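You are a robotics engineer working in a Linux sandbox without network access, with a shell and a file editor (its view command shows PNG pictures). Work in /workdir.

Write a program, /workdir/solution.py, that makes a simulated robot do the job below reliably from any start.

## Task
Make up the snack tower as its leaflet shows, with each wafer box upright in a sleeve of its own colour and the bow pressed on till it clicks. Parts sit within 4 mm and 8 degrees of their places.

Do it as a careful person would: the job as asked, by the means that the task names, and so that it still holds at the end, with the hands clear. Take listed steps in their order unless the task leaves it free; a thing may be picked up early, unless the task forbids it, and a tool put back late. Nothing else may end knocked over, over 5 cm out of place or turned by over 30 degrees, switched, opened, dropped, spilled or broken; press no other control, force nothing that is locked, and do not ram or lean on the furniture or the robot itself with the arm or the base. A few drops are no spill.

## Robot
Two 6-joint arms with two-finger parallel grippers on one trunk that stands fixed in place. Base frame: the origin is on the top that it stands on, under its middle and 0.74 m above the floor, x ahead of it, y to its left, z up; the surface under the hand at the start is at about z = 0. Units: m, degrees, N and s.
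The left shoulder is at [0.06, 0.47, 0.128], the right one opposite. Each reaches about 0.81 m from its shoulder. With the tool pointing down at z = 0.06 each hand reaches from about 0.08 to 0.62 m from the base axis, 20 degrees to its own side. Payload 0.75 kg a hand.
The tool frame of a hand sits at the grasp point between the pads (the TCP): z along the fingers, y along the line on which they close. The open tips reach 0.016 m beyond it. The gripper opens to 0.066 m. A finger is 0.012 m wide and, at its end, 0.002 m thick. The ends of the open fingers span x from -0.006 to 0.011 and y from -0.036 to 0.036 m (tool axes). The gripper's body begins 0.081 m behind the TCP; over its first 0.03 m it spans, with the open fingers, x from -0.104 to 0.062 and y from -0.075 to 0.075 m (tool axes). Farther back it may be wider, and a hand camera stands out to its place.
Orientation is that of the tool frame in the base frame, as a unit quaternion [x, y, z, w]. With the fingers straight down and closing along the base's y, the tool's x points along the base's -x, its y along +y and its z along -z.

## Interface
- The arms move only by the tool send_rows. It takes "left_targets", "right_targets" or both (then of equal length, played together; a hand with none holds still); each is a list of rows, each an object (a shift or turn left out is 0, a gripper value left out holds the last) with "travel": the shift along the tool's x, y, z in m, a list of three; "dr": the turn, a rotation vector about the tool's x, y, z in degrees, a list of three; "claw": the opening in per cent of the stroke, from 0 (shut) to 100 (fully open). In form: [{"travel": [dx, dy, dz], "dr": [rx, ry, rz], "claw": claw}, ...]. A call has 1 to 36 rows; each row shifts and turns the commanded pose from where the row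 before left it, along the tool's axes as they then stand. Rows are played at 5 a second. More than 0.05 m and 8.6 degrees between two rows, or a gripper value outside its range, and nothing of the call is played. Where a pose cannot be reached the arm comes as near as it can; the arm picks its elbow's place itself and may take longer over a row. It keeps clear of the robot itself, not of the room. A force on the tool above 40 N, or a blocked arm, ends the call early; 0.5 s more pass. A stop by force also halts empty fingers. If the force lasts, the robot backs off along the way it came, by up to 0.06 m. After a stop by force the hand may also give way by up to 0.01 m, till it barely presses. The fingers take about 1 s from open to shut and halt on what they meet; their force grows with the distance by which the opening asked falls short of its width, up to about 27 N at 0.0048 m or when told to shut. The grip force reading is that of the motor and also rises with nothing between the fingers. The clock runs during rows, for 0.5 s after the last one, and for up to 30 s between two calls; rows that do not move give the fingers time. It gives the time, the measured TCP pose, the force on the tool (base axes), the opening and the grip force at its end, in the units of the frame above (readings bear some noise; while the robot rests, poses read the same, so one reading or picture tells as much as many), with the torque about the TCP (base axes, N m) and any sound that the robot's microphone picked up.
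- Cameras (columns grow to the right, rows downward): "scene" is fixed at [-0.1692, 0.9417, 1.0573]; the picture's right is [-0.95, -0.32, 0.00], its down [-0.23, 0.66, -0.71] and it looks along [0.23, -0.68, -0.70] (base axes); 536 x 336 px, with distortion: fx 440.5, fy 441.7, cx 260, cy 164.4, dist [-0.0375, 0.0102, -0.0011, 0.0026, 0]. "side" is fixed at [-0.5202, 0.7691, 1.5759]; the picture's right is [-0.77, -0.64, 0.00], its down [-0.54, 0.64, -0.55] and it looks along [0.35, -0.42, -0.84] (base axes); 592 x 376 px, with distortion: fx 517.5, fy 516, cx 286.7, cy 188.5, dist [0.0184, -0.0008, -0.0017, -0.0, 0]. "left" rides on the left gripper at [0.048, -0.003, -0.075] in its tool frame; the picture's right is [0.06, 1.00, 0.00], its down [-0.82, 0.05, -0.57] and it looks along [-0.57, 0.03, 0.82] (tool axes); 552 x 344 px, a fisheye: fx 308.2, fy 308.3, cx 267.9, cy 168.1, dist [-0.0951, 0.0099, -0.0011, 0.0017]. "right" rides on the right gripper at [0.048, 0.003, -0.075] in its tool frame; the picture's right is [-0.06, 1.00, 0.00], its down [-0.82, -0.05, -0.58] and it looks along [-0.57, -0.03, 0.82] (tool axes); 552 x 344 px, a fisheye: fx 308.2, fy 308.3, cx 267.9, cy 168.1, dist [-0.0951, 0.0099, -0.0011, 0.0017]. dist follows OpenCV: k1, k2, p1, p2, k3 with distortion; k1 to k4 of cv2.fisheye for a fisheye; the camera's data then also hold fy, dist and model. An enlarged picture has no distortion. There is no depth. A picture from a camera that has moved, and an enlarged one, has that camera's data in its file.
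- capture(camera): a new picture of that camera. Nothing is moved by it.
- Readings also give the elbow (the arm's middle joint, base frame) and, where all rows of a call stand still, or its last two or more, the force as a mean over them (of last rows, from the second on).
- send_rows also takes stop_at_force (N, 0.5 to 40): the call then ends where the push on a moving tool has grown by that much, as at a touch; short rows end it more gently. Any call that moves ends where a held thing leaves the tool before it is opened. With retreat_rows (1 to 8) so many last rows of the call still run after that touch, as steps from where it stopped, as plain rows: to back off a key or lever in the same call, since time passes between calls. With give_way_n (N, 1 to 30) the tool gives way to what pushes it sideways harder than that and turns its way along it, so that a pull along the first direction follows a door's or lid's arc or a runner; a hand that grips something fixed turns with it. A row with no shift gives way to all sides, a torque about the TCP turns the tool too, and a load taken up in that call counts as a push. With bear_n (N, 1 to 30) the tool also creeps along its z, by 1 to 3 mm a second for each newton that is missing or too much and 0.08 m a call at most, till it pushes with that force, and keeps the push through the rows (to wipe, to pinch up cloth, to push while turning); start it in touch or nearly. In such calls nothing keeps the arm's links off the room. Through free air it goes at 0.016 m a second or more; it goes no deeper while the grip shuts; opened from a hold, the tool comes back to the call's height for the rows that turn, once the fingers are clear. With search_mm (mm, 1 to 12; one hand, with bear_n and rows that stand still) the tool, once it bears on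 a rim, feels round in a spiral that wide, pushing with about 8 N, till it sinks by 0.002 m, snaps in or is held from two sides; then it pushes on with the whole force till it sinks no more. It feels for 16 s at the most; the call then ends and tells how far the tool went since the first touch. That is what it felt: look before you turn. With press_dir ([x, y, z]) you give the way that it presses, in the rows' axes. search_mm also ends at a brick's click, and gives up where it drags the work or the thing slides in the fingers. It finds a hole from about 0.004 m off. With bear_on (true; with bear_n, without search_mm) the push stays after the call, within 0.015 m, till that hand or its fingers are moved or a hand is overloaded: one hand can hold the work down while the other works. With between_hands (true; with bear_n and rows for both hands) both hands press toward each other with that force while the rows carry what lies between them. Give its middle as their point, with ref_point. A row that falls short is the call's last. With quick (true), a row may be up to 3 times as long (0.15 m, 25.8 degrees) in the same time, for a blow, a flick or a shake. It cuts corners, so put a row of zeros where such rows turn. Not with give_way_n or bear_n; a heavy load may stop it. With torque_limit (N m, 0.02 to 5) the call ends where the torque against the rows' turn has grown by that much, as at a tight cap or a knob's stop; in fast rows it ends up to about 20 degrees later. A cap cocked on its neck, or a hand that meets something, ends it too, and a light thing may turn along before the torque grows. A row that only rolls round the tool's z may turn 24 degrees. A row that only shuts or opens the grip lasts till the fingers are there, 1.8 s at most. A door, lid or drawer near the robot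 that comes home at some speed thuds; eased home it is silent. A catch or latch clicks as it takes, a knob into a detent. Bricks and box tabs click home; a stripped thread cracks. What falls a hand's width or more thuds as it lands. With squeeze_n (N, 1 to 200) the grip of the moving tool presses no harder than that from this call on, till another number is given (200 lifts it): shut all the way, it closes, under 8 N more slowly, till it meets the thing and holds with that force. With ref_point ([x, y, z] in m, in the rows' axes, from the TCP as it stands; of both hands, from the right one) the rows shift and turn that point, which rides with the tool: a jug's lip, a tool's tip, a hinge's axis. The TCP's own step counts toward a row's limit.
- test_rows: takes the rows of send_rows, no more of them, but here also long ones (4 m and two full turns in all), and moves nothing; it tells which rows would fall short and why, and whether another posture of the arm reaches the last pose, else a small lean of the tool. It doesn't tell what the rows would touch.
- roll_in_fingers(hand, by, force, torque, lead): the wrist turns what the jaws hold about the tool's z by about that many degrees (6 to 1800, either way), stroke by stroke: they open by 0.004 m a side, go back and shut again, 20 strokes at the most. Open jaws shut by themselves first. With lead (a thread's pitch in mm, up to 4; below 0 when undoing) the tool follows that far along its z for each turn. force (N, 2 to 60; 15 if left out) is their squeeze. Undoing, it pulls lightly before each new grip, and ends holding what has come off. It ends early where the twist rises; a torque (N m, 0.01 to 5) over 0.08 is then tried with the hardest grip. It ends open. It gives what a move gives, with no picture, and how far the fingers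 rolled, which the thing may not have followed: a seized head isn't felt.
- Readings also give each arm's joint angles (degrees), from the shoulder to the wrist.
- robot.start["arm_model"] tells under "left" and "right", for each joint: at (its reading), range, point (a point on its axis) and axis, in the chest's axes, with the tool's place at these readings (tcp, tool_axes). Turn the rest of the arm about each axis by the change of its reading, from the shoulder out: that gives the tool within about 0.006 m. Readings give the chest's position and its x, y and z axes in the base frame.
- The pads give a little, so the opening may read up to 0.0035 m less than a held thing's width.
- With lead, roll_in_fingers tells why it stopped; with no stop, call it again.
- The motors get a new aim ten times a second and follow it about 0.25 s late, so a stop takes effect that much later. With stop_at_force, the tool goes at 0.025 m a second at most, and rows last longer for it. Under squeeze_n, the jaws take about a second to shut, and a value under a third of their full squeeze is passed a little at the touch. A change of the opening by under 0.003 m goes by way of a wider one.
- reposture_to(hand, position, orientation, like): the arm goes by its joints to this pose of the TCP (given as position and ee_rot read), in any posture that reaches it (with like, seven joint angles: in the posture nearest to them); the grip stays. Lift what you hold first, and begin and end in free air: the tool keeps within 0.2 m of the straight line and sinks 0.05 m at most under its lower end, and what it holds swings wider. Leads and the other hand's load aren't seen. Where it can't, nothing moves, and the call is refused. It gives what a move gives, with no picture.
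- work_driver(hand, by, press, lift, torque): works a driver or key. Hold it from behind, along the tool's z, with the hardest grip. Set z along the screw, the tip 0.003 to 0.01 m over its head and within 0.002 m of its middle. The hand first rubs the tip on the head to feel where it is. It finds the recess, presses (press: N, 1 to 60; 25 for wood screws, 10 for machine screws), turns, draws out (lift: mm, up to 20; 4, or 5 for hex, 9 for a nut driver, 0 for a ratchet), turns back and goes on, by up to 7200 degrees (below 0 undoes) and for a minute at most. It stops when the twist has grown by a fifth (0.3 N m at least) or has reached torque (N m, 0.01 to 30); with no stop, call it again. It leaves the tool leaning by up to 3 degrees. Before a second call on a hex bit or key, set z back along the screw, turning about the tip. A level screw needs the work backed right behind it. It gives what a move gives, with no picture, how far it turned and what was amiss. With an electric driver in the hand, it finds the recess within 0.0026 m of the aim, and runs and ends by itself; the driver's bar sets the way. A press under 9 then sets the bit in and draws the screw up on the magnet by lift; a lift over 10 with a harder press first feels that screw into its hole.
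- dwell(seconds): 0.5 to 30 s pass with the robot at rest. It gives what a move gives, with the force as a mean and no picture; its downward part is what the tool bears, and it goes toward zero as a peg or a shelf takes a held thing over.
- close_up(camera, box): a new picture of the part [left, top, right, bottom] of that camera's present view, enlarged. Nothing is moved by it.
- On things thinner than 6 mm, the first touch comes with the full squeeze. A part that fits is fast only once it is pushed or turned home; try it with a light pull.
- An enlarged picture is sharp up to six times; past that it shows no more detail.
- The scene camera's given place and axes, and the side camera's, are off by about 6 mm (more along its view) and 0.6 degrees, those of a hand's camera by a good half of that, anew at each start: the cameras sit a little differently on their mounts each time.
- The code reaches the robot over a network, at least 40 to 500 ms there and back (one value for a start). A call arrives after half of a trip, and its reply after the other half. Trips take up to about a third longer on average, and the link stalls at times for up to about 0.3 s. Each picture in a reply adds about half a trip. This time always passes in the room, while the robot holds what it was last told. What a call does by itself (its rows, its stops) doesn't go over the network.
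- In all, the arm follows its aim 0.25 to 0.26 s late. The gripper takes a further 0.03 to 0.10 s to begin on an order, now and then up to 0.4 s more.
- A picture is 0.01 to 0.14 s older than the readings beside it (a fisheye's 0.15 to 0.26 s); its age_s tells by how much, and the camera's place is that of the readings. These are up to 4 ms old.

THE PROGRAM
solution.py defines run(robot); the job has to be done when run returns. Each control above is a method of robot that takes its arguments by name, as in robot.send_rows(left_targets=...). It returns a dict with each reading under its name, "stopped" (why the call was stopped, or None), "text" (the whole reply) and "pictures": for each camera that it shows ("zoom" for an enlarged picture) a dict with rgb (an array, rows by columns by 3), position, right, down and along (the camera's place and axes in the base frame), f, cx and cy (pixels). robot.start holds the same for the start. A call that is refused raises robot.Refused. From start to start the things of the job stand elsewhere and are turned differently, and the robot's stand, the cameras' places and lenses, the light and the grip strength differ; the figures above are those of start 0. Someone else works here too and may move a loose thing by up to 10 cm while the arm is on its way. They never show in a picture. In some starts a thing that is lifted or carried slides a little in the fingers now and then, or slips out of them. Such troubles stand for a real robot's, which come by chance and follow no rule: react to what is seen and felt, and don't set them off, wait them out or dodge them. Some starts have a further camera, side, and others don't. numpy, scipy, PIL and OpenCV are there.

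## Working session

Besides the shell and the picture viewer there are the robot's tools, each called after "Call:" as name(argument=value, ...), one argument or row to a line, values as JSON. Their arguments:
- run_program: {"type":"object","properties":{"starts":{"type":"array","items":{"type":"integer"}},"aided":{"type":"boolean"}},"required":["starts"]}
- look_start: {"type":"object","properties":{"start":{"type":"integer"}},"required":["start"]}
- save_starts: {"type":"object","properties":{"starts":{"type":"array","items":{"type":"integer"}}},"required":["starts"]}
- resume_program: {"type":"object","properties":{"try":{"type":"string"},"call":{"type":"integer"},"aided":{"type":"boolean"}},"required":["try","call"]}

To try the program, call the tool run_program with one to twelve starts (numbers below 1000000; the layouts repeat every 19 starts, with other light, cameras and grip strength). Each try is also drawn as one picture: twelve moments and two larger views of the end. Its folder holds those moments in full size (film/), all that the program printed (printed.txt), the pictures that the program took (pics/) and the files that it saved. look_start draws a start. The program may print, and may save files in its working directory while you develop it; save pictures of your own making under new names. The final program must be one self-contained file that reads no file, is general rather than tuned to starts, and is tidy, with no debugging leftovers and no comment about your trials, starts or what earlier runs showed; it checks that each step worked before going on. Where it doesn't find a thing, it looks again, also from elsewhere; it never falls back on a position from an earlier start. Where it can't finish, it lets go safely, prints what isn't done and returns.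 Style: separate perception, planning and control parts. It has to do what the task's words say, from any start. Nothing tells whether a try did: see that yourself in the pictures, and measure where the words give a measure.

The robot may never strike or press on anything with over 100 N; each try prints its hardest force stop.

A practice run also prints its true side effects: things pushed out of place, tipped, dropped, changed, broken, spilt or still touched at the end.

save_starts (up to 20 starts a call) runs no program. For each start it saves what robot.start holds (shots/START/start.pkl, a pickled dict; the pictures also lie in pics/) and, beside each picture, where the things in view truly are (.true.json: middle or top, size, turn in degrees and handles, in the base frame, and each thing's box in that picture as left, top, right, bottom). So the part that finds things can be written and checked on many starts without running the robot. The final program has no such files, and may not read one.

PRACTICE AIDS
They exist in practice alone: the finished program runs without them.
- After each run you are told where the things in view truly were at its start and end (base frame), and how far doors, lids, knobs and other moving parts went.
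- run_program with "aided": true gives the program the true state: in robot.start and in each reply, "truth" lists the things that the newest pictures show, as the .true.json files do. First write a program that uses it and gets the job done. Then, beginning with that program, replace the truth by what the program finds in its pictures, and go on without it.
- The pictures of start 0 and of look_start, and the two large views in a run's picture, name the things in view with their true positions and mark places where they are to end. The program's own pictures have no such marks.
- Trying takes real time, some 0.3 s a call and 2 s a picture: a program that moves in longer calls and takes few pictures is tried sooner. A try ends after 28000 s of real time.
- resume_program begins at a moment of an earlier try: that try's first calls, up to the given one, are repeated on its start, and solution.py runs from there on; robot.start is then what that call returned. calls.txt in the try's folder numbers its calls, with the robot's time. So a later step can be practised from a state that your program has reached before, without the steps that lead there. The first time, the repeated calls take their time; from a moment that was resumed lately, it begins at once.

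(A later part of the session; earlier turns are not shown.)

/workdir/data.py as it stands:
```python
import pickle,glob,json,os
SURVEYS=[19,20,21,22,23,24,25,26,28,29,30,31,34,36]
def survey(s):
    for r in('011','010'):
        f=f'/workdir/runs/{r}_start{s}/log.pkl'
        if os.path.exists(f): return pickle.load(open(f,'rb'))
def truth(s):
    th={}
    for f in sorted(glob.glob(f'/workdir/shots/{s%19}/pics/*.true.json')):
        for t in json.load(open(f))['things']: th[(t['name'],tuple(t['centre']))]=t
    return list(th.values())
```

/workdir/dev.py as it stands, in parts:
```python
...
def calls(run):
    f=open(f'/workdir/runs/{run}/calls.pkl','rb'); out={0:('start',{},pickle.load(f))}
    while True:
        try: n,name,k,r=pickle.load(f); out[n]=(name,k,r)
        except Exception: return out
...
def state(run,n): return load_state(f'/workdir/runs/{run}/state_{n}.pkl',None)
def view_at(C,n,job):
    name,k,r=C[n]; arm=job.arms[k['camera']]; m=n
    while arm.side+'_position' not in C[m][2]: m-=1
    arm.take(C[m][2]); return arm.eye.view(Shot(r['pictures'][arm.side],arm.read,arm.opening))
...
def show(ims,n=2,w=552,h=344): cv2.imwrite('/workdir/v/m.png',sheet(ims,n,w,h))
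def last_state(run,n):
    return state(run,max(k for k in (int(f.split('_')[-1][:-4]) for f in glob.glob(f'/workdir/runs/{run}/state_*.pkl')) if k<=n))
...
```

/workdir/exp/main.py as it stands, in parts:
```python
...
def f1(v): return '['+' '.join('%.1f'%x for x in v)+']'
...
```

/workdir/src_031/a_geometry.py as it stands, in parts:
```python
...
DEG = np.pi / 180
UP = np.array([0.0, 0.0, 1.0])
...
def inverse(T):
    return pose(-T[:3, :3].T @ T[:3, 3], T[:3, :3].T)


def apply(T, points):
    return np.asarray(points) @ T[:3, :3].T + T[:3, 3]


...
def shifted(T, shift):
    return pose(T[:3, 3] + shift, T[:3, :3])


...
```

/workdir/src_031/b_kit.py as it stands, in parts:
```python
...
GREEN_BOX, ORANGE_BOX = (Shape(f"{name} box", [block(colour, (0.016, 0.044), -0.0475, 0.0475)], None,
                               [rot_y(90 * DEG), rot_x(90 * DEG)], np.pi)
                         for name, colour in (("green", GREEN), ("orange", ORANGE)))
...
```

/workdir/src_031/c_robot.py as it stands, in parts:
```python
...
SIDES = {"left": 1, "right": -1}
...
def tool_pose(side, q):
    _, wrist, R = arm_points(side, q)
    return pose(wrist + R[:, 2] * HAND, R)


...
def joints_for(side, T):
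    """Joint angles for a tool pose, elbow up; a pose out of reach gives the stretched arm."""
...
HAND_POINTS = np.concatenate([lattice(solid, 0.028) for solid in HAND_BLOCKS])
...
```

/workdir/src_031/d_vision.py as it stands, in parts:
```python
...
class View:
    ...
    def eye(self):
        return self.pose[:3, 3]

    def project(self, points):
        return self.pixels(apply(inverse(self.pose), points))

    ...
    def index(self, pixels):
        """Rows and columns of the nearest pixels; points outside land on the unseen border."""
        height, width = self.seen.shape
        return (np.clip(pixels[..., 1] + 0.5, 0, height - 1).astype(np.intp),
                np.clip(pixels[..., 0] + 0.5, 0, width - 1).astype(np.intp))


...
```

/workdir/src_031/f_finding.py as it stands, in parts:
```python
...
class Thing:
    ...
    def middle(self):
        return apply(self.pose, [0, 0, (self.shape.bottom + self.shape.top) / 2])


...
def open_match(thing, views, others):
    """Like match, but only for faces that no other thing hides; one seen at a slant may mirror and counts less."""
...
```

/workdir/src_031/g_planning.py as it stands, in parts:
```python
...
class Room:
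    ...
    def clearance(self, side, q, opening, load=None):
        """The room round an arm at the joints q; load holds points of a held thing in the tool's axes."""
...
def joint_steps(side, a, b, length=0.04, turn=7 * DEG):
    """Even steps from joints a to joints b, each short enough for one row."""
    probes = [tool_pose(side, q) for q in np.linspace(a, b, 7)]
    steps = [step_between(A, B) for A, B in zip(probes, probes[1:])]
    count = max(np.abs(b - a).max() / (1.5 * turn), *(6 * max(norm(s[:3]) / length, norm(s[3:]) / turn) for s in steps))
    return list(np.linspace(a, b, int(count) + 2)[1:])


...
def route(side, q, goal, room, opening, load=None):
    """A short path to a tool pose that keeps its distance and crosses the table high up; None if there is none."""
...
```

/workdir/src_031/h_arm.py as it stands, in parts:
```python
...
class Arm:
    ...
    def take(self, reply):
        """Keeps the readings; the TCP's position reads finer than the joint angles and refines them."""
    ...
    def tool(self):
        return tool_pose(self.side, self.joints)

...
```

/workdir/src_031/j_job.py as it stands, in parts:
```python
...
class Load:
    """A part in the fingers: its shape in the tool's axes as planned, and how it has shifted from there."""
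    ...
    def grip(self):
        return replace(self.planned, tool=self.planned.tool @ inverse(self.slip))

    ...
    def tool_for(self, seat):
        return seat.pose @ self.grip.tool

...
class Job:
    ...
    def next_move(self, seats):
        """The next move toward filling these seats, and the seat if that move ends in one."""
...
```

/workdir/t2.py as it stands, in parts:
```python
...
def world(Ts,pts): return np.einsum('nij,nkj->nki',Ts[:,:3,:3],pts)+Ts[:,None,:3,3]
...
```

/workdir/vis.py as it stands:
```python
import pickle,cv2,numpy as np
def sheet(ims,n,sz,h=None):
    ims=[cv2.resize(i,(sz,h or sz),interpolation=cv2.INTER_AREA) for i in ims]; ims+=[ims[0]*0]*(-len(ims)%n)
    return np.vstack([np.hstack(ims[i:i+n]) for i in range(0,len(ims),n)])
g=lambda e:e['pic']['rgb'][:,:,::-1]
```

```bash
cd /workdir && export OMP_NUM_THREADS=1 OPENBLAS_NUM_THREADS=1 && sed -n '/^def open_match/,/^def seeds/p' src/f_finding.py | head -90; python3 - <<'E'
exec(open('/workdir/dev.py').read())
C=calls('031_start134')
print([(n,C[n][1]) for n in list(range(392,397))+list(range(699,704))+list(range(827,832)) if C[n][0]=='capture'])
E
```

```text
def open_match(thing, views, others):
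    """Like match, but only for faces that no other thing hides; one seen at a slant may mirror and counts less."""
    points, normals = apply(thing.pose, thing.shape.points), thing.shape.normals @ thing.pose[:3, :3].T
    solids, gain, area = thing.solids + solids_of(other for other in others if other is not thing), 0.0, 1e-4
    for view in views:
        rays = unit(points - view.eye)
        shows = cast(solids, view.eye, rays)[0] > np.linalg.norm(points - view.eye, axis=1) - 0.002
        evidence = view.evidence_for(thing.shape.colours, view.project(points))
        weighted = shows * np.maximum(-(rays * normals).sum(1), 0) * -(rays * unit(normals)).sum(1) * evidence
        gain, area = gain + weighted.sum(), area + np.abs(weighted).sum()
    return gain / area


def votes(colour, points, views):
    """For each point, how far the views agree that it has this colour."""
    total, count = np.zeros(len(points)), 0.7
    for view in views:
        evidence = view.evidence_for(colour, view.project(points))
        total, count = total + evidence, count + np.abs(evidence)
    return total / count


def seeds(colour, views, space=TABLE):
[(394, {'camera': 'left'}), (396, {'camera': 'left'}), (701, {'camera': 'left'}), (703, {'camera': 'left'}), (829, {'camera': 'left'}), (831, {'camera': 'left'})]
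```

```bash
cd /workdir && sed -n 1,140p src/d_vision.py; sed -n 60,80p dev.py
```

```text
# ======================================================================
# Perception: pictures, colours and fitting shapes to them
# ======================================================================

# Hue (degrees), saturation and greatest brightness of each colour, once the table top is balanced to grey.
COLOUR_RANGES = [
    (GREEN, (64, 150), (0.16, 2), 2),
    (GREEN, (49, 70), (0.30, 2), 0.36),
    (ORANGE, (10, 33.5), (0.58, 2), 2),
    (ORANGE, (10, 24), (0.25, 2), 2),
    (PURPLE, (250, 334), (0.14, 2), 2),
    (RED, (352, 368), (0.52, 2), 2),
    (PINK, (334, 357), (0.24, 0.58), 2),
    (GOLD, (30, 66), (0.57, 2), 2),
    (GOLD, (43, 66), (0.20, 2), 2),
    (WOOD, (26, 41), (0.27, 0.55), 2),
    (GREY, (-180, 540), (-1, 0.12), 2),
]
# How much an edge counts where the colour beside it is off; the glossy tubes mirror what is around them.
OFF_COLOUR = np.where(np.arange(ANY + 1) == PURPLE, 0.6, 0.25)
RIBBON_GRAIN = 0.0013
# Views keep their maps as whole numbers, with so many levels to the unit.
LEVELS = 127


def band(value, low, high, softness):
    return np.clip(np.minimum(value - low, high - value) / softness + 0.5, 0, 1)


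def colour_shares(rgb):
    """For each pixel, how well it matches each colour (0 to 1)."""
    hue, saturation, value = cv2.split(cv2.cvtColor(rgb, cv2.COLOR_RGB2HSV))
    shares = np.zeros((*hue.shape, ANY + 1), np.float32)
    lit = band(value * saturation, 0.035, 2, 0.03)
    for colour, (low, high), saturations, brightest in COLOUR_RANGES:
        middle = (low + high) / 2
        match = band(wrapped(hue - middle, 360) + middle, low, high, 4) * band(saturation, *saturations, 0.1)
        match *= band(value, 0.25, 2, 0.1) if colour == GREY else lit * band(value, -1, brightest, 0.08)
        shares[..., colour] = np.maximum(shares[..., colour], match)
    shares[..., BLACK] = band(value, -1, 0.33, 0.15) * band(value * saturation, -1, 0.07, 0.04)
    return shares


def white_balance(pictures):
    """Channel gains that turn the colourless parts of the pictures grey."""
    pixels = np.concatenate([p["rgb"][::4, ::4].reshape(-1, 3) for p in pictures]).astype(np.float32)
    pixels = pixels[(pixels.max(1) > 90) & (pixels.max(1) < 235)]
    gains = np.ones(3, np.float32)
    for limit in (0.3, 0.2, 0.15):
        balanced = pixels * gains
        grey = pixels[np.ptp(balanced, axis=1) < limit * balanced.max(1)]
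        gains = 1 / np.median(grey / grey.mean(1, keepdims=True), axis=0)
    return gains


def small_holes(mask):
    """The holes in a mask that are smaller than the blob around them, as print on a coloured face is."""
    filled = ndimage.binary_fill_holes(mask)
    labels, count = ndimage.label(filled)
    solid = ndimage.mean(mask, labels, np.arange(count + 1)) > 0.5
    return filled & solid[labels]


def camera_pose(picture):
    u, _, vt = np.linalg.svd(np.array([picture["right"], picture["down"], picture["along"]]).T)
    return pose(picture["position"], u @ vt)


class View:
    """A hand camera's picture with its pose; what the fingers cover counts as not seen."""

    def __init__(self, picture, gains, tool, mount, opening):
        self.picture, self.f = picture, picture["f"]
        self.tool, self.pose = tool, tool @ mount
        raw = picture["rgb"]
        rgb = cv2.GaussianBlur(np.clip(raw * gains / 255, 0, 1).astype(np.float32), (0, 0), 0.6)
        self.lab = np.int16(cv2.cvtColor(rgb, cv2.COLOR_RGB2Lab) * LEVELS)
        self.shares = np.int8(colour_shares(rgb) * LEVELS + 0.5)
        self.glare = ndimage.binary_opening(raw.min(2) > 205, iterations=2)
        covered = np.uint8(ndimage.binary_opening(raw.max(2) < 4, iterations=3))
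        for outline in finger_outlines(opening) if opening is not None else []:
            cv2.fillPoly(covered, [np.int32(self.project(apply(tool, densified(outline, 8))).round())], 1)
        self.seen = cv2.dilate(covered, np.ones((7, 7), np.uint8)) == 0
        self.seen[[0, 1, -2, -1]] = self.seen[:, [0, 1, -2, -1]] = False

    @cached_property
    def evidence(self):
        """For each pixel and colour: 1 where it shows, -1 where the ground shows, near 0 where that is hidden."""
        shares = np.float32(self.shares) / LEVELS
        for colour in (GREEN, ORANGE, PURPLE, RED):
            closed = cv2.morphologyEx(shares[..., colour], cv2.MORPH_CLOSE, np.ones((5, 5), np.uint8))
            shares[..., colour] = np.maximum(closed, small_holes(closed > 0.5))
        screen = np.maximum(shares[..., [GREEN, ORANGE, PURPLE, RED, PINK, BLACK]].max(2) * 0.6, self.glare * 0.8)
        evidence = shares - (1 - shares) * (1 - screen[..., None])
        return np.int8(np.round(cv2.GaussianBlur(evidence, (0, 0), 1.2) * LEVELS) * self.seen[..., None])

    def evidence_for(self, colours, pixels):
        return self.evidence[(*self.index(pixels), colours)] / np.float32(LEVELS)

    def moved(self, T):
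        other = copy.copy(self)
        other.tool, other.pose = T @ self.tool, T @ self.pose
        return other

    def explain(self, solids):
        """Takes the colours of known solids out of the evidence."""
        for solid in solids:
            mask = np.zeros(self.seen.shape, np.uint8)
            cv2.fillConvexPoly(mask, cv2.convexHull(np.int32(self.project(solid.corners).clip(-999, 999).round())), 1)
            self.evidence[cv2.dilate(mask, np.ones((5, 5), np.uint8)) > 0, solid.colour] = 0

    def shows(self, points):
        return self.seen[self.index(self.project(points))]

    @property
    def eye(self):
        return self.pose[:3, 3]

    def project(self, points):
        return self.pixels(apply(inverse(self.pose), points))

    def pixels(self, local):
        """Pixel coordinates of points given in the camera's own axes."""
        p = self.picture
        x, y, z = local[..., 0], local[..., 1], local[..., 2]
        if p.get("model") == "fisheye":
            radius = np.sqrt(x * x + y * y) + 1e-9
            angle = np.arctan2(radius, z)
            square, (k1, k2, k3, k4) = np.minimum(angle * angle, 2), p["dist"]
            scale = angle * (1 + square * (k1 + square * (k2 + square * (k3 + square * k4)))) / radius
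        else:
            scale = 1 / np.maximum(z, 1e-3)
        return np.stack([p["f"] * scale * x + p["cx"], p.get("fy", p["f"]) * scale * y + p["cy"]], -1)

    def index(self, pixels):
        """Rows and columns of the nearest pixels; points outside land on the unseen border."""
        height, width = self.seen.shape
        return (np.clip(pixels[..., 1] + 0.5, 0, height - 1).astype(np.intp),
    while arm.side+'_position' not in C[m][2]: m-=1
    arm.take(C[m][2]); return arm.eye.view(Shot(r['pictures'][arm.side],arm.read,arm.opening))
def views_in(C,a,b,job): return [view_at(C,n,job) for n in range(a,b+1) if n in C and C[n][0]=='capture']
def show(ims,n=2,w=552,h=344): cv2.imwrite('/workdir/v/m.png',sheet(ims,n,w,h))
def last_state(run,n):
    return state(run,max(k for k in (int(f.split('_')[-1][:-4]) for f in glob.glob(f'/workdir/runs/{run}/state_*.pkl')) if k<=n))
def pics(run,ns,n=3,w=552,h=344):
    C=calls(run); show([C[k][2]['pictures'][C[k][1]['camera']]['rgb'][:,:,::-1] for k in ns],n,w,h)
```

```bash
cd /workdir && export OMP_NUM_THREADS=1 OPENBLAS_NUM_THREADS=1 && sed -n '/^def refit/,/^def find_parts/p' src/f_finding.py | head -70; python3 - <<'E'
exec(open('/workdir/dev.py').read())
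run='031_start134'; C=calls(run); job=last_state(run,831)
t=[t for t in job.world.loose if t.shape is ORANGE_BOX][0]
ims=[]
for n in (394,396,829,831):
    v=view_at(C,n,job); im=np.ascontiguousarray(v.picture['rgb'][:,:,::-1]); c=v.project(t.middle).astype(int)
    x0,y0=max(0,c[0]-138),max(0,c[1]-86)
    ims.append(im[y0:y0+172,x0:x0+276]); print(n,c,open_match(t,[v],job.world.things))
    hsv=cv2.cvtColor(np.clip(v.picture['rgb']*job.arms['left'].eye.gains/255,0,1).astype(np.float32),cv2.COLOR_RGB2HSV)
    P=apply(t.pose,t.shape.points); P=P[P[:,2]>t.middle[2]+.007]; print(np.percentile(hsv[v.index(v.project(P))],[10,50,90],axis=0).T)
show(ims,2)
E
```

```text
def refit(thing, views, others, height=0.002):
    """Fits a thing that is roughly known; one that stands upright is kept so, and near its height."""
    near = [other for other in others
            if norm(other.middle - thing.middle) < 0.2 and other.shape not in (BOARD, LEAFLET)]
    upright = thing.pose[2, 2] > 0.998
    spread = doubt(0.005, 8, height, 0.4) if upright else doubt(0.005, 8, 0.002, 5)
    return fit_edges(shape_edges(thing.shape, solids_of(near)), thing.pose, views, spread, (6, 4, 2),
                     levelled(thing.pose) if upright else None)


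def nearest_views(views, point):
    return sorted((view for view in views if view.shows(point)), key=lambda view: norm(view.eye - point))[:8]


def confirm(thing, views, others, height=0.002):
    """The thing as the views show it near its known pose, or None if they do not."""
    others = [other for other in others if other is not thing]
    turn_shows = thing.shape.period > 0 or thing.lying
    starts = [thing.pose] + [climb(thing.shape, thing.pose, views, doubt(shift, turn * turn_shows, 0, 0), 7, 80)[0]
                             for shift, turn in ((0.003, 4), (0.008, 12))]
    fit = max((refit(replace(thing, pose=T), views, others, height) for T in starts), key=lambda fit: fit.quality)
    seen = replace(thing, pose=fit.pose)
    return seen if fit.quality > 0.3 and fit.quality + 0.4 * open_match(seen, views, others) > 0.5 else None


def find_parts(shape, count, views, known, space=TABLE, rough_poses=resting_poses):
394 [252  77] -0.8145447098548174
[[ 17.72  29.15 295.88]
 [  0.01   0.09   0.52]
 [  0.85   0.9    0.91]]
396 [276  93] -0.5903506357947911
[[ 18.04  27.47 294.77]
 [  0.01   0.15   0.54]
 [  0.87   0.93   0.95]]
829 [221  79] 0.22216275110514996
[[27.49 29.4  42.37]
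 [ 0.46  0.59  0.71]
 [ 0.86  0.88  0.92]]
831 [231  41] 0.9632060873661413
[[26.51 28.19 41.01]
 [ 0.46  0.72  0.78]
 [ 0.94  0.97  0.99]]
```

View /workdir/v/m.png

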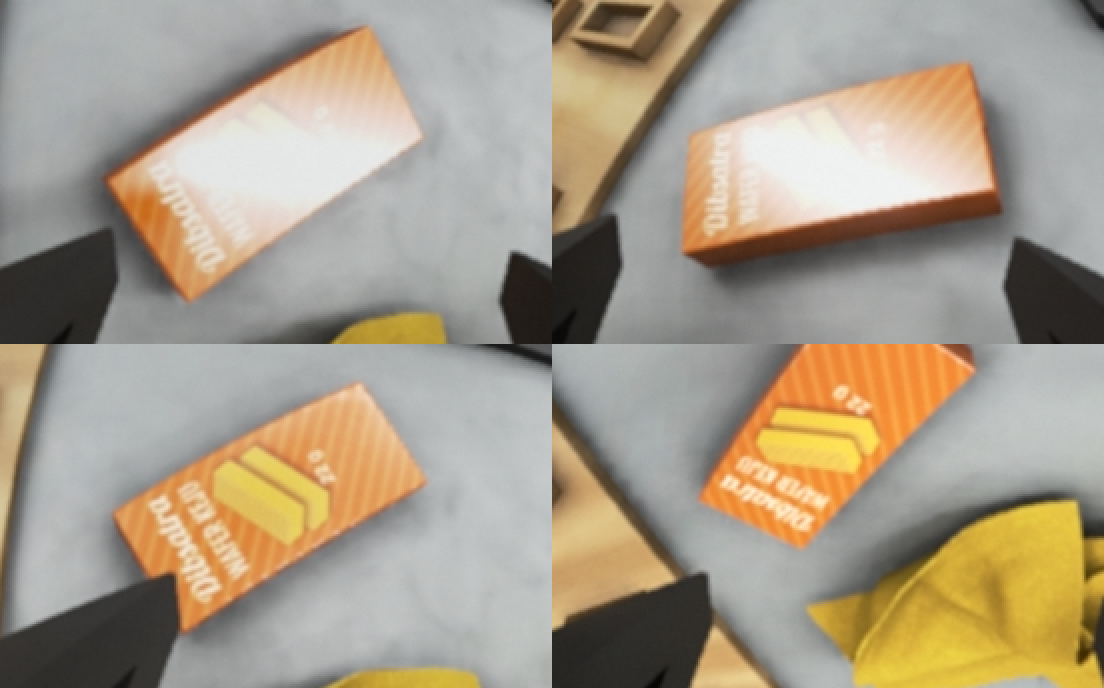

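```bash
cd /workdir && awk -F'[# ]' '$2>=538 && $2<=850' runs/031_start136/log.txt | grep -vE "confirm tu|settle" | cut -c1-190 | head -100
```

```text
#550 t1111 c261 lower left -2.2 n16 F[6.2 -12.7 3.3] op43.1 rim26 14:2.1 4:2.8 8:1.4 6:0.5 5:1.2 -1:0.2 -2:0.3 -3:1.4 -6:1.2 -7:1.2 -12:1.3 -14:0.9 -15:1.1 -23:0.7 -27:0.4 -26:0.1 -28:0.5
#551 t1111 c262 find_held q0.73 n11 [-2.3 0.0 2.1 0.2 1.2 0.2] from [-2.5 0.0 2.1 0.2 0.9 0.3]
#554 t1115 c262 sight_host q0.58 n217 [-0.5 0.1 -0.2 -0.7 0.4 0.1]
#554 t1115 c262 check_seated q0.59 n33 miss [0.2 -0.1 -1.3] 
#554 t1115 c262 next_move ==== right up[363.8 -264.8 45.5] w28 lean0 cost0.5 -> [273.5 -34.7 118.7] seat
#559 t1127 c264 confirm up[363.8 -264.8 45.5] True q0.69 n183 [0.5 1.4 -2.0 0.2 0.1 0.2]
#564 t1132 c264 lower left -0.9 n4 F[1.5 0.5 3.5] op44.2 end [-1.7 0.3]
#567 t1136 c264 set_fingers 0.0 -> 27.5 F17.6
#569 t1138 c264 find_held q0.55 n133 [-0.1 -0.0 0.0 -0.2 -0.2 0.4] from [-0.3 0.0 -0.2 0.0 0.1 0.0]
#571 t1146 c265 find_held q0.48 n131 [-0.3 -0.0 2.5 -0.1 -0.1 0.3] from [-0.1 -0.0 0.0 -0.2 -0.2 0.4]
#574 t1155 c268 sight_host q0.60 n236 [0.5 0.1 -0.3 -0.3 0.2 0.1]
#576 t1162 c270 sight_host q0.63 n153 [-0.3 -2.2 2.6 -0.4 -0.3 0.1]
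#576 t1162 c271 find_held q0.62 n464 [-1.6 -8.4 1.0 -1.4 -0.2 0.8] from [-0.3 -0.0 2.5 -0.1 -0.1 0.3]
#587 t1174 c271 lower left 14.8 n9 F[3.1 9.2 5.8] op27.5 rim17 12:0.1 7:3.7 7:1.3 5:0.5 3:0.3 2:0.4 -1:2.3 -1:2.5 -2:2.4 -2:2.3
#590 t1177 c272 find_held q0.50 n131 [-0.3 -0.3 2.5 -0.2 0.1 0.3] from [-0.3 -0.0 2.5 -1.4 -0.2 0.8]
#593 t1185 c275 sight_host q0.59 n227 [-0.9 7.8 0.7 -0.3 0.3 0.2]
#595 t1192 c278 sight_host q0.54 n190 [-1.5 4.9 3.1 -0.4 -0.2 0.2]
#595 t1192 c278 find_held q0.61 n467 [0.6 -0.3 1.7 -1.0 -0.0 1.0] from [-0.3 -0.3 2.5 -0.2 0.1 0.3]
#610 t1208 c279 lower left 15.4 n14 F[4.4 12.8 10.3] op27.5 rim17 15:0.5 12:2.6 9:1.5 4:0.7 4:0.1 1:1.1 1:1.1 1:1.1 1:1.1 1:0.9 1:0.9 1:1.1 0:1.2 0:1.2 -1:1.4
#613 t1211 c280 find_held q0.51 n130 [-0.2 -0.4 2.3 -0.0 0.1 0.4] from [-0.3 -0.3 2.5 -1.0 -0.0 1.0]
#616 t1220 c282 sight_host q0.60 n236 [-1.0 6.0 1.5 -0.3 0.4 0.4]
#618 t1227 c285 sight_host q0.60 n171 [-1.5 3.2 3.8 -0.4 -0.4 0.3]
#618 t1227 c286 find_held q0.56 n466 [0.3 -2.2 2.3 -0.8 -0.2 1.2] from [-0.2 -0.4 2.3 -0.0 0.1 0.4]
#628 t1238 c286 lower left 15.1 n10 F[5.4 13.0 10.4] op27.5 rim17 15:2.0 10:1.5 8:1.0 4:0.8 3:0.4 3:0.3 3:0.2 1:1.4 -1:2.4 -1:2.2 -2:2.0
#631 t1241 c287 find_held q0.52 n130 [-0.3 -0.3 2.5 0.4 0.7 0.4] from [-0.2 -0.4 2.3 -0.8 -0.2 1.2]
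#634 t1249 c289 sight_host q0.62 n225 [-0.9 5.7 1.5 -0.2 0.4 0.7]
#636 t1256 c292 sight_host q0.61 n172 [-1.7 3.2 3.9 -0.4 -0.4 0.7]
#636 t1256 c292 find_held q0.58 n463 [-0.5 -2.7 1.8 -0.5 0.6 1.4] from [-0.3 -0.3 2.5 0.4 0.7 0.4]
#653 t1274 c293 lower left 11.0 n17 F[-0.3 2.8 1.0] op27.5 rim17 14:2.2 9:4.3 6:2.0 6:0.9 5:1.0 5:0.8 2:1.6 2:1.4 3:0.7 3:1.0 2:0.7 2:1.2 2:1.2 0:1.5 -0:1.5 -1:1.0 -5:2.4 -6:2.5
#656 t1277 c294 find_held q0.48 n126 [-0.2 -0.3 2.2 1.0 0.1 0.6] from [-0.3 -0.3 2.5 -0.5 0.6 1.4]
#659 t1286 c297 sight_host q0.57 n218 [-2.3 2.5 2.9 0.4 0.2 1.1]
#661 t1293 c299 sight_host q0.59 n169 [-3.3 -0.5 4.9 -0.5 -0.3 1.4]
#661 t1293 c300 find_held q0.53 n444 [1.5 -6.9 4.1 -0.7 -0.2 2.0] from [-0.2 -0.3 2.2 1.0 0.1 0.6]
#664 t1296 c301 find_held q0.46 n128 [-0.2 -0.4 2.2 1.0 0.1 0.9] from [-0.2 -0.3 2.2 -0.7 -0.2 2.0]
#667 t1305 c304 sight_host q0.63 n212 [-0.7 8.8 -0.0 -0.3 0.3 1.2]
#669 t1312 c306 sight_host q0.59 n179 [-1.9 6.0 3.1 -0.5 -0.2 1.2]
#669 t1312 c307 find_held q0.51 n455 [-0.7 1.5 -2.6 0.6 -0.4 2.0] from [-0.2 -0.4 2.2 1.0 0.1 0.9]
#685 t1329 c307 lower left 19.7 n14 F[4.5 14.1 9.1] op27.5 rim17 15:0.7 12:3.0 9:1.2 8:0.3 5:0.5 4:1.1 4:1.1 4:1.1 4:1.0 4:1.0 4:1.0 4:1.0 4:1.0 3:1.0 3:1.0
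#688 t1332 c308 find_held q0.50 n127 [-0.2 -0.2 2.2 1.3 0.1 0.9] from [-0.3 -0.4 0.4 0.6 -0.4 2.0]
#691 t1340 c310 sight_host q0.62 n205 [-1.4 5.6 3.1 -0.1 0.3 1.6]
#693 t1348 c313 sight_host q0.65 n170 [-2.7 3.0 5.6 -0.4 -0.4 1.5]
#693 t1348 c314 find_held q0.56 n469 [1.4 -2.6 3.4 0.0 -0.2 2.4] from [-0.2 -0.2 2.2 1.3 0.1 0.9]
#704 t1360 c314 lower left 16.2 n10 F[6.3 13.1 9.4] op27.5 rim17 14:1.5 9:2.4 8:1.5 4:1.0 4:0.9 2:0.2 1:0.7 0:1.2 -0:1.2 -0:1.2 -0:1.2
#707 t1363 c315 find_held q0.48 n127 [-0.2 -0.4 2.1 1.0 0.2 1.1] from [-0.2 -0.2 2.2 0.0 -0.2 2.4]
#710 t1371 c317 sight_host q0.62 n210 [-0.8 7.2 2.1 -0.2 0.4 1.5]
#712 t1378 c320 sight_host q0.55 n186 [-1.4 5.0 4.6 -0.3 -0.3 1.6]
#712 t1378 c320 find_held q0.60 n465 [-0.0 -1.0 2.5 -0.0 -0.1 2.5] from [-0.2 -0.4 2.1 1.0 0.2 1.1]
#720 t1387 c320 lower left 20.1 n8 F[4.5 7.2 9.6] op27.5 rim17 12:0.8 9:4.0 7:1.9 7:0.2 4:0.3 4:0.4 4:0.4 4:0.4 3:0.3
#723 t1390 c321 find_held q0.46 n127 [-0.2 -0.4 2.0 0.9 0.2 1.5] from [-0.2 -0.4 2.1 -0.0 -0.1 2.5]
#726 t1398 c324 sight_host q0.62 n218 [-0.7 7.7 1.9 -0.4 0.4 1.5]
#728 t1405 c326 sight_host q0.55 n181 [-1.5 5.6 4.3 -0.5 -0.4 1.7]
#728 t1405 c327 find_held q0.59 n470 [-0.0 0.2 2.3 -0.0 -0.1 2.5] from [-0.2 -0.4 2.0 0.9 0.2 1.5]
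#737 t1415 c327 lower left 16.1 n9 F[5.2 11.3 11.3] op27.5 rim17 13:1.8 9:3.0 8:1.5 4:0.1 2:0.1 1:1.0 0:1.1 -0:1.3 -0:1.3 -1:1.6
#740 t1418 c328 find_held q0.46 n127 [-0.2 -0.5 2.0 0.8 0.2 1.7] from [-0.2 -0.4 2.0 -0.0 -0.1 2.5]
#743 t1426 c331 sight_host q0.65 n213 [-0.7 6.4 1.5 -0.3 0.4 1.7]
#745 t1434 c334 sight_host q0.59 n180 [-1.9 3.9 4.2 -0.6 -0.3 1.7]
#745 t1434 c334 find_held q0.58 n463 [-0.3 -1.2 2.1 -0.2 -0.1 2.6] from [-0.2 -0.5 2.0 0.8 0.2 1.7]
#756 t1446 c334 lower left 16.0 n11 F[1.2 7.6 3.0] op27.5 rim17 13:0.6 8:3.4 5:1.7 6:1.7 6:0.3 4:0.8 2:0.5 1:1.5 0:1.6 -0:1.6 -0:1.8 -1:1.7
#758 t1449 c335 PRINT Trying again: the upper tier does not go into its place. 
#760 t1454 c335 set_fingers 0.0 -> 27.5 F17.7
#765 t1464 c336 lower left -0.0 n3 F[0.5 -0.3 11.0] op27.5 end [0.9 -0.1]
#809 t1558 c355 review_tower q0.50 n2745 0.98 0.75 0.97 0.73 0.95 0.87
#809 t1558 c364 take_stock base [270.9 -51.9 7.7] -87.8; tu[191.5 -414.2 12.0]L tu[113.7 -146.7 38.0] tu[440.8 -131.2 47.0] tu[227.9 96.4 47.0] bo[424.6 -55.0 32.0] up[365.8 -262.9 45.5] mis
#809 t1558 c364 next_move ==== right up[365.8 -262.9 45.5] w28 lean-9 cost0.6 -> [271.2 -52.0 118.0] seat
#813 t1578 c365 confirm up[365.8 -262.9 45.5] True q0.65 n161 [-2.2 0.6 -1.9 0.2 -0.0 -0.3]
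#817 t1582 c365 lower left -0.9 n3 F[1.5 -0.1 3.5] op44.1 end [-2.9 0.3]
#819 t1585 c365 set_fingers 0.0 -> 27.4 F18.8
#821 t1587 c366 find_held q0.60 n116 [1.4 0.0 -0.2 0.1 -0.0 -0.2] from [1.8 0.0 0.2 0.0 0.4 0.0]
#823 t1593 c367 find_held q0.40 n117 [1.3 -0.1 -0.2 -0.0 0.1 -0.2] from [1.4 0.0 -0.2 0.1 -0.0 -0.2]
#826 t1602 c370 sight_host q0.60 n220 [-2.2 1.4 0.6 0.2 0.1 -0.7]
#829 t1615 c372 sight_host q0.61 n213 [-3.2 -2.2 3.7 -0.7 -0.4 -0.6]
#829 t1615 c373 find_held q0.62 n400 [-4.5 -0.9 0.8 -0.5 1.5 -0.2] from [1.3 -0.1 -0.2 -0.0 0.1 -0.2]
#843 t1630 c373 lower left 2.0 n11 F[2.0 3.9 9.6] op27.4 rim17 12:0.6 11:1.9 7:2.5 5:0.5 2:0.6 -1:0.7 -2:1.8 -6:2.1 -9:1.6 -12:1.6 -14:1.6 -15:1.7
#844 t1630 c374 find_held q0.44 n118 [1.3 -0.1 -0.2 -0.2 -0.2 -0.2] from [1.3 -0.1 -0.2 -0.5 1.5 -0.2]
#849 t1643 c374 check_seated q0.51 n158 miss [-0.4 1.6 -1.9] 
#849 t1643 c375 next_move ==== right bo[424.6 -55.0 32.0] w40 lean0 cost0.5 -> [270.4 -56.9 179.1] seat
```

```bash
cd /workdir && awk -F'[# ]' '$2>=436 && $2<=462' runs/031_start145/log.txt | cut -c1-200; awk -F'[# ]' '$2>=580 && $2<=592' runs/031_start143/log.txt | cut -c1-200; awk -F'[# ]' '$2>=104 && $2<=141' runs/031_start142/log.txt | cut -c1-200
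```

```text
#437 t693 c101 sight_host q0.46 n144 [-0.0 0.1 0.0 0.4 -0.3 0.6]
#437 t693 c101 check_seated q0.52 n42 miss [0.4 0.5 -1.9] 
#437 t693 c103 next_move ==== right tu[116.5 -174.8 38.0] w22 lean0 cost0.6 -> [150.1 8.9 163.3] seat
#441 t701 c103 confirm tu[116.5 -174.8 38.0] True q0.67 n49 [1.3 -0.4 -1.1 0.2 -0.1 0.0]
#445 t706 c103 lower left -0.4 n3 F[-0.5 -0.1 3.2] op37.9 end [-0.3 -1.7]
#448 t709 c103 set_fingers 0.0 -> 21.1 F16.1
#450 t711 c104 find_held q0.62 n30 [-1.8 0.0 -0.4 0.6 0.2 -0.0] from [-1.2 0.0 -0.5 0.0 -0.1 0.0]
#452 t715 c104 sight_host q0.38 n145 [1.4 1.3 0.7 0.4 -0.1 0.2]
#452 t715 c105 find_held q0.58 n27 [-0.8 -0.0 -1.4 0.7 -0.6 -0.0] from [-1.8 0.0 -0.4 0.6 0.2 -0.0]
#452 t715 c109 PRINT Trying again: the right arm finds no free way. 
#453 t721 c109 set_fingers 0.0 -> 21.1 F16.3
#458 t729 c110 lower left 0.8 n3 F[-0.1 -1.2 15.1] op21.1 end [-0.1 -1.0]
#580 t1141 c155 find_held q0.61 n41 [-1.5 -0.1 -2.7 0.0 -1.2 0.3] from [-1.5 0.0 -2.7 -0.0 -1.2 0.3]
#585 t1148 c155 lower left -0.7 n4 F[-2.3 -1.7 20.1] op20.9 end [1.6 0.2]
#588 t1153 c166 next_move ==== right tu[246.4 -403.1 11.1]L w22 lean-65 cost4.1 -> [31.5 165.0 38.1] ground
#592 t1173 c167 confirm tu[246.4 -403.1 11.1]L True q0.76 n39 [1.3 -0.7 -2.7 -2.5 -0.9 0.2]
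#105 t261 c56 sight_host q0.78 n119 [-0.3 0.4 0.2 -0.2 -0.0 -0.1]
#105 t261 c56 check_seated q0.88 n35 miss [-0.0 -0.5 -0.0] 
#105 t261 c56 next_move ==== left gr[365.1 249.0 56.5] w44 lean0 cost0.8 -> [249.3 97.0 64.1] seat
#109 t270 c57 confirm gr[365.1 249.0 56.5] True q0.70 n62 [0.2 0.3 -1.1 -0.1 -0.0 0.1]
#113 t276 c57 lower left -0.2 n3 F[1.7 -1.9 3.0] op59.9 end [-1.3 0.4]
#114 t278 c57 set_fingers 0.0 -> 42.9 F11.4
#116 t280 c58 find_held q0.40 n44 [-4.2 -0.2 0.8 -1.0 2.9 0.1] from [-1.5 0.0 -1.8 0.0 -0.4 0.0]
#118 t286 c59 sight_host q0.78 n185 [-1.4 -2.3 -0.6 -0.2 0.1 0.1]
#118 t286 c59 find_held q0.34 n42 [-4.4 -0.3 0.8 -1.1 3.1 0.1] from [-4.2 -0.2 0.8 -1.0 2.9 0.1]
#120 t290 c60 sight_host q0.80 n129 [0.4 -0.1 1.0 -0.3 0.1 -0.0]
#120 t290 c60 find_held q0.33 n22 [-4.0 -0.4 0.3 -0.9 2.2 0.0] from [-4.4 -0.3 0.8 -1.1 3.1 0.1]
#137 t314 c60 lower left -1.0 n17 F[0.6 -5.2 11.9] op43.2 rim26 13:1.4 12:1.6 10:2.9 8:2.4 6:1.0 5:1.1 4:0.6 2:0.6 0:1.3 -3:1.6 -6:0.9 -9:0.9 -12:0.7 -15:0.7 -18:0.2 -21:0.4 -24:0.3 -27:0.6
#138 t314 c60 find_held q0.49 n18 [-15.2 -0.4 -3.2 -1.0 13.1 0.2] from [-4.0 -0.4 0.3 -0.9 2.2 0.0]
#141 t319 c61 sight_host q0.80 n114 [0.7 1.0 0.1 -0.3 0.1 0.0]
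#141 t319 c61 PRINT Trying again: the green box does not sit in its place. 
```

```bash
cd /workdir && grep -n "class Thing" -A32 src/*.py | head -60; grep -n "route(" src/*.py *.py | grep -v "^solution" | head -20; sed -n '/^def print_balance/,$p' src/f_finding.py | head -40; grep -n "class Trouble" -A10 src/*.py
```

```text
src/f_finding.py:11:class Thing:
src/f_finding.py-12-    shape: Shape
src/f_finding.py-13-    pose: np.ndarray
src/f_finding.py-14-    inspected: bool = False
src/f_finding.py-15-
src/f_finding.py-16-    @property
src/f_finding.py-17-    def solids(self):
src/f_finding.py-18-        return self.shape.at(self.pose)
src/f_finding.py-19-
src/f_finding.py-20-    @property
src/f_finding.py-21-    def lying(self):
src/f_finding.py-22-        return self.pose[2, 2] < 0.8
src/f_finding.py-23-
src/f_finding.py-24-    @property
src/f_finding.py-25-    def middle(self):
src/f_finding.py-26-        return apply(self.pose, [0, 0, (self.shape.bottom + self.shape.top) / 2])
src/f_finding.py-27-
src/f_finding.py-28-
src/f_finding.py-29-def solids_of(things):
src/f_finding.py-30-    return [solid for thing in things for solid in thing.solids]
src/f_finding.py-31-
src/f_finding.py-32-
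src/f_finding.py-33-def distance_from(solids, points):
src/f_finding.py-34-    return np.min([solid.distance(points) for solid in solids] or [np.ones(len(points))], axis=0)
src/f_finding.py-35-
src/f_finding.py-36-
src/f_finding.py-37-def match(shape, T, views):
src/f_finding.py-38-    """How well the shape's colours show at a pose, from -1 to 1; 0 where nothing of it is seen."""
src/f_finding.py-39-    gain, area = coverage(shape, T[None], views)
src/f_finding.py-40-    return gain[0] / (area[0] + 1e-4)
src/f_finding.py-41-
src/f_finding.py-42-
src/f_finding.py-43-def open_match(thing, views, others):
src/g_planning.py:98:def route(side, q, goal, room, opening, load=None):
src/g_planning.py:340:    return route(move.side, joints_for(move.side, start), goal, room, move.grip.width, load) is not None
src/j_job.py:91:        path = route(arm.side, arm.joints, goal, room, arm.opening, load)
a1.py:15:    t=time.time(); p=route('left',L.joints,resting_place('left'),room,L.opening); print(p and len(p),time.time()-t)
a1.py:27:route('left',L.joints,resting_place('left'),room,L.opening)
a4.py:5:    print(r,n,s,f1(q/DEG),f1(joints_for(s,T)/DEG),f1(T[:3,3]*1e3),room.clearance(s,q,STROKE),room.clearance(s,joints_for(s,T),STROKE),[len(route(s,q,T,room,STROKE) or []) for _ in range(4)])
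e1.py:2:between('g_planning.py','def route(','def sighting_pose','''def waypoints(side, ends):
e1.py:13:def route(side, q, goal, room, opening, load=None):
t_route.py:9:    room=Room([Solid(**x) for x in S]); t=time.process_time(); p=route(s,q,T,room,STROKE); ts.append(time.process_time()-t); lens.append(len(p) if p else np.nan)
def print_balance(thing, views):
    """From 1, where the white print lies toward the upper end of the thing's pose, to -1 for the other end."""
    if thing.shape is TUBE:
        angle, z = grid(np.arange(36) * 10 * DEG, np.linspace(0.002, 0.011, 7)).T
        normals = np.c_[np.cos(angle), np.sin(angle), 0 * z]
        points = 0.011 * normals + np.outer(z, UP)
    else:
        points = grid([-0.008, 0.008], np.linspace(-0.017, 0.017, 18), np.linspace(0.02, 0.038, 12))
        normals = points * [1 / 0.008, 0, 0]
    totals = np.zeros(2)
    for view in views:
        lightness = np.float32(view.lab[..., 0]) / LEVELS
        strokes = cv2.morphologyEx(lightness, cv2.MORPH_TOPHAT, np.ones((9, 9), np.uint8)) / (lightness + 20)
        ends = [apply(thing.pose, points * [1, 1, sign]) for sign in (1, -1)]
        facing = (unit(view.eye - ends[0]) * (normals @ thing.pose[:3, :3].T)).sum(1)
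        weight = np.maximum(facing - 0.3, 0) * view.shows(ends[0]) * view.shows(ends[1])
        totals += [weight @ np.maximum(strokes[view.index(view.project(end))] - 0.03, 0) for end in ends]
    return (totals[0] - totals[1]) / (totals.sum() + 0.3)


def peg_turn(base, views):
    """The base looks the same every 120 degrees but for its square peg; gives the pose in which that fits too."""
    def quality(T):
        edges = shape_edges(PEG, BASE.at(T))
        return sum(fit_edges(edges, T, [view], doubt(0.002, 0.5), (4, 2)).quality for view in views)

    return max((base @ pose(R=rot_z(k * 120 * DEG)) for k in range(3)), key=quality)


def level_ground(views, board, standing):
    """Spots on the board and the table near it: x, y, z and the radius of the level ground around each."""
    xs, ys = np.arange(-0.32, 0.33, 0.01), np.arange(-0.48, 0.49, 0.01)
    local = grid(xs, ys, [0])
    on_board = np.all(np.abs(local[:, :2]) < PLANK.half[:2], axis=1)
    local[on_board, 2] = BOARD_TOP
    points = apply(board.pose, local)
    bare = np.where(on_board, votes(WOOD, points, views), votes(GREY, points, views)) > 0
    bare |= distance_from(solids_of(standing), points + UP * 0.02) < 0.02
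    bare &= (distance_from(HOLDERS, local + UP * 0.005) > 0.005) & (points[:, 0] > 0)
    radius = sum(ndimage.distance_transform_edt(np.pad((bare & side).reshape(len(xs), -1), 1))[1:-1, 1:-1]
src/e_calibration.py:12:class Trouble(Exception):
src/e_calibration.py-13-    """A step did not work; the message says what was seen or felt."""
src/e_calibration.py-14-
src/e_calibration.py-15-
src/e_calibration.py-16-class Hindrance(Trouble):
src/e_calibration.py-17-    """A trouble that has left all things where they were."""
src/e_calibration.py-18-
src/e_calibration.py-19-
src/e_calibration.py-20-# A fit or a plan with nothing to go by ends in a ValueError.
src/e_calibration.py-21-SETBACKS = Trouble, ValueError
src/e_calibration.py-22-
```

```bash
cd /workdir && export OMP_NUM_THREADS=1 OPENBLAS_NUM_THREADS=1 && cat > e13.py <<'E'
exec(open('/workdir/dev.py').read())
run='031_start145'; C=calls(run); job=state(run,437); w=job.world; arm=job.arms['right']
move,seat=job.next_move(w.open_seats); w.loose.remove(move.thing)
for s in SIDES:
    m=452
    while s+'_position' not in C[m][2]: m-=1
    job.arms[s].take(C[m][2])
arm.load=Load(move,move.start@move.grip.tool); seat.local=inverse(seat.host.pose)@move.goal
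room=job.room(arm); goal=shifted(arm.load.tool_for(seat),UP*seat.entry); q=joints_for('right',goal)
print(f1(arm.joints/DEG),f1(arm.tool[:3,3]*1e3),f1(q/DEG),f1(goal[:3,3]*1e3))
for j in (arm.joints,q,joints_for('right',arm.load.tool_for(seat))): print(room.clearance('right',j,arm.opening,arm.load.points), np.hypot(*apply(tool_pose('right',j),HAND_POINTS)[:,:2].T).min())
print([route('right',arm.joints,goal,room,arm.opening,arm.load.points) is not None for _ in range(5)])
print([round(room.clearance('right',j,arm.opening,arm.load.points)*1e3,1) for j in joint_steps('right',arm.joints,q,.015)])
E
python3 e13.py; awk -F'[# ]' '$2>=453 && $2<=530' runs/031_start145/log.txt | grep -E "====|PRINT" | cut -c1-200; awk -F'[# ]' '$2>=540' runs/031_start143/log.txt | grep -E "====|PRINT" | cut -c1-200
```

```text
[75.9 24.2 37.6 0.3 117.9 -79.0] [167.4 -39.9 318.5] [79.9 28.0 49.2 -0.2 102.3 -75.2] [146.3 10.3 231.3]
0.02060545607883285 0.057106842619767714
0.012998560183658813 0.04925577416844051
-0.0049500000000000195 0.04925577416844056
[True, False, True, False, True]
[np.float64(8.1), np.float64(2.3), np.float64(-1.2), np.float64(1.3), np.float64(5.6), np.float64(10.1), np.float64(13.0)]
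#502 t829 c134 next_move ==== right tu[116.7 -177.7 38.0] w22 lean-9 cost0.8 -> [150.7 10.0 163.3] seat
#566 t1107 c152 next_move ==== right tu[188.6 -364.0 11.0]L w22 lean90 cost2.6 -> [246.4 -403.1 11.1] ground
#588 t1153 c166 next_move ==== right tu[246.4 -403.1 11.1]L w22 lean-65 cost4.1 -> [31.5 165.0 38.1] ground
#606 t1208 c176 PRINT Trying again: the right hand is held up. 
#662 t1335 c207 next_move ==== right tu[245.0 -411.1 11.8]L w22 lean-55 cost3.9 -> [71.8 135.6 38.0] ground
#686 t1393 c211 next_move ==== left tu[71.8 135.6 38.0] w22 lean-9 cost0.6 -> [239.2 87.5 163.4] seat
```

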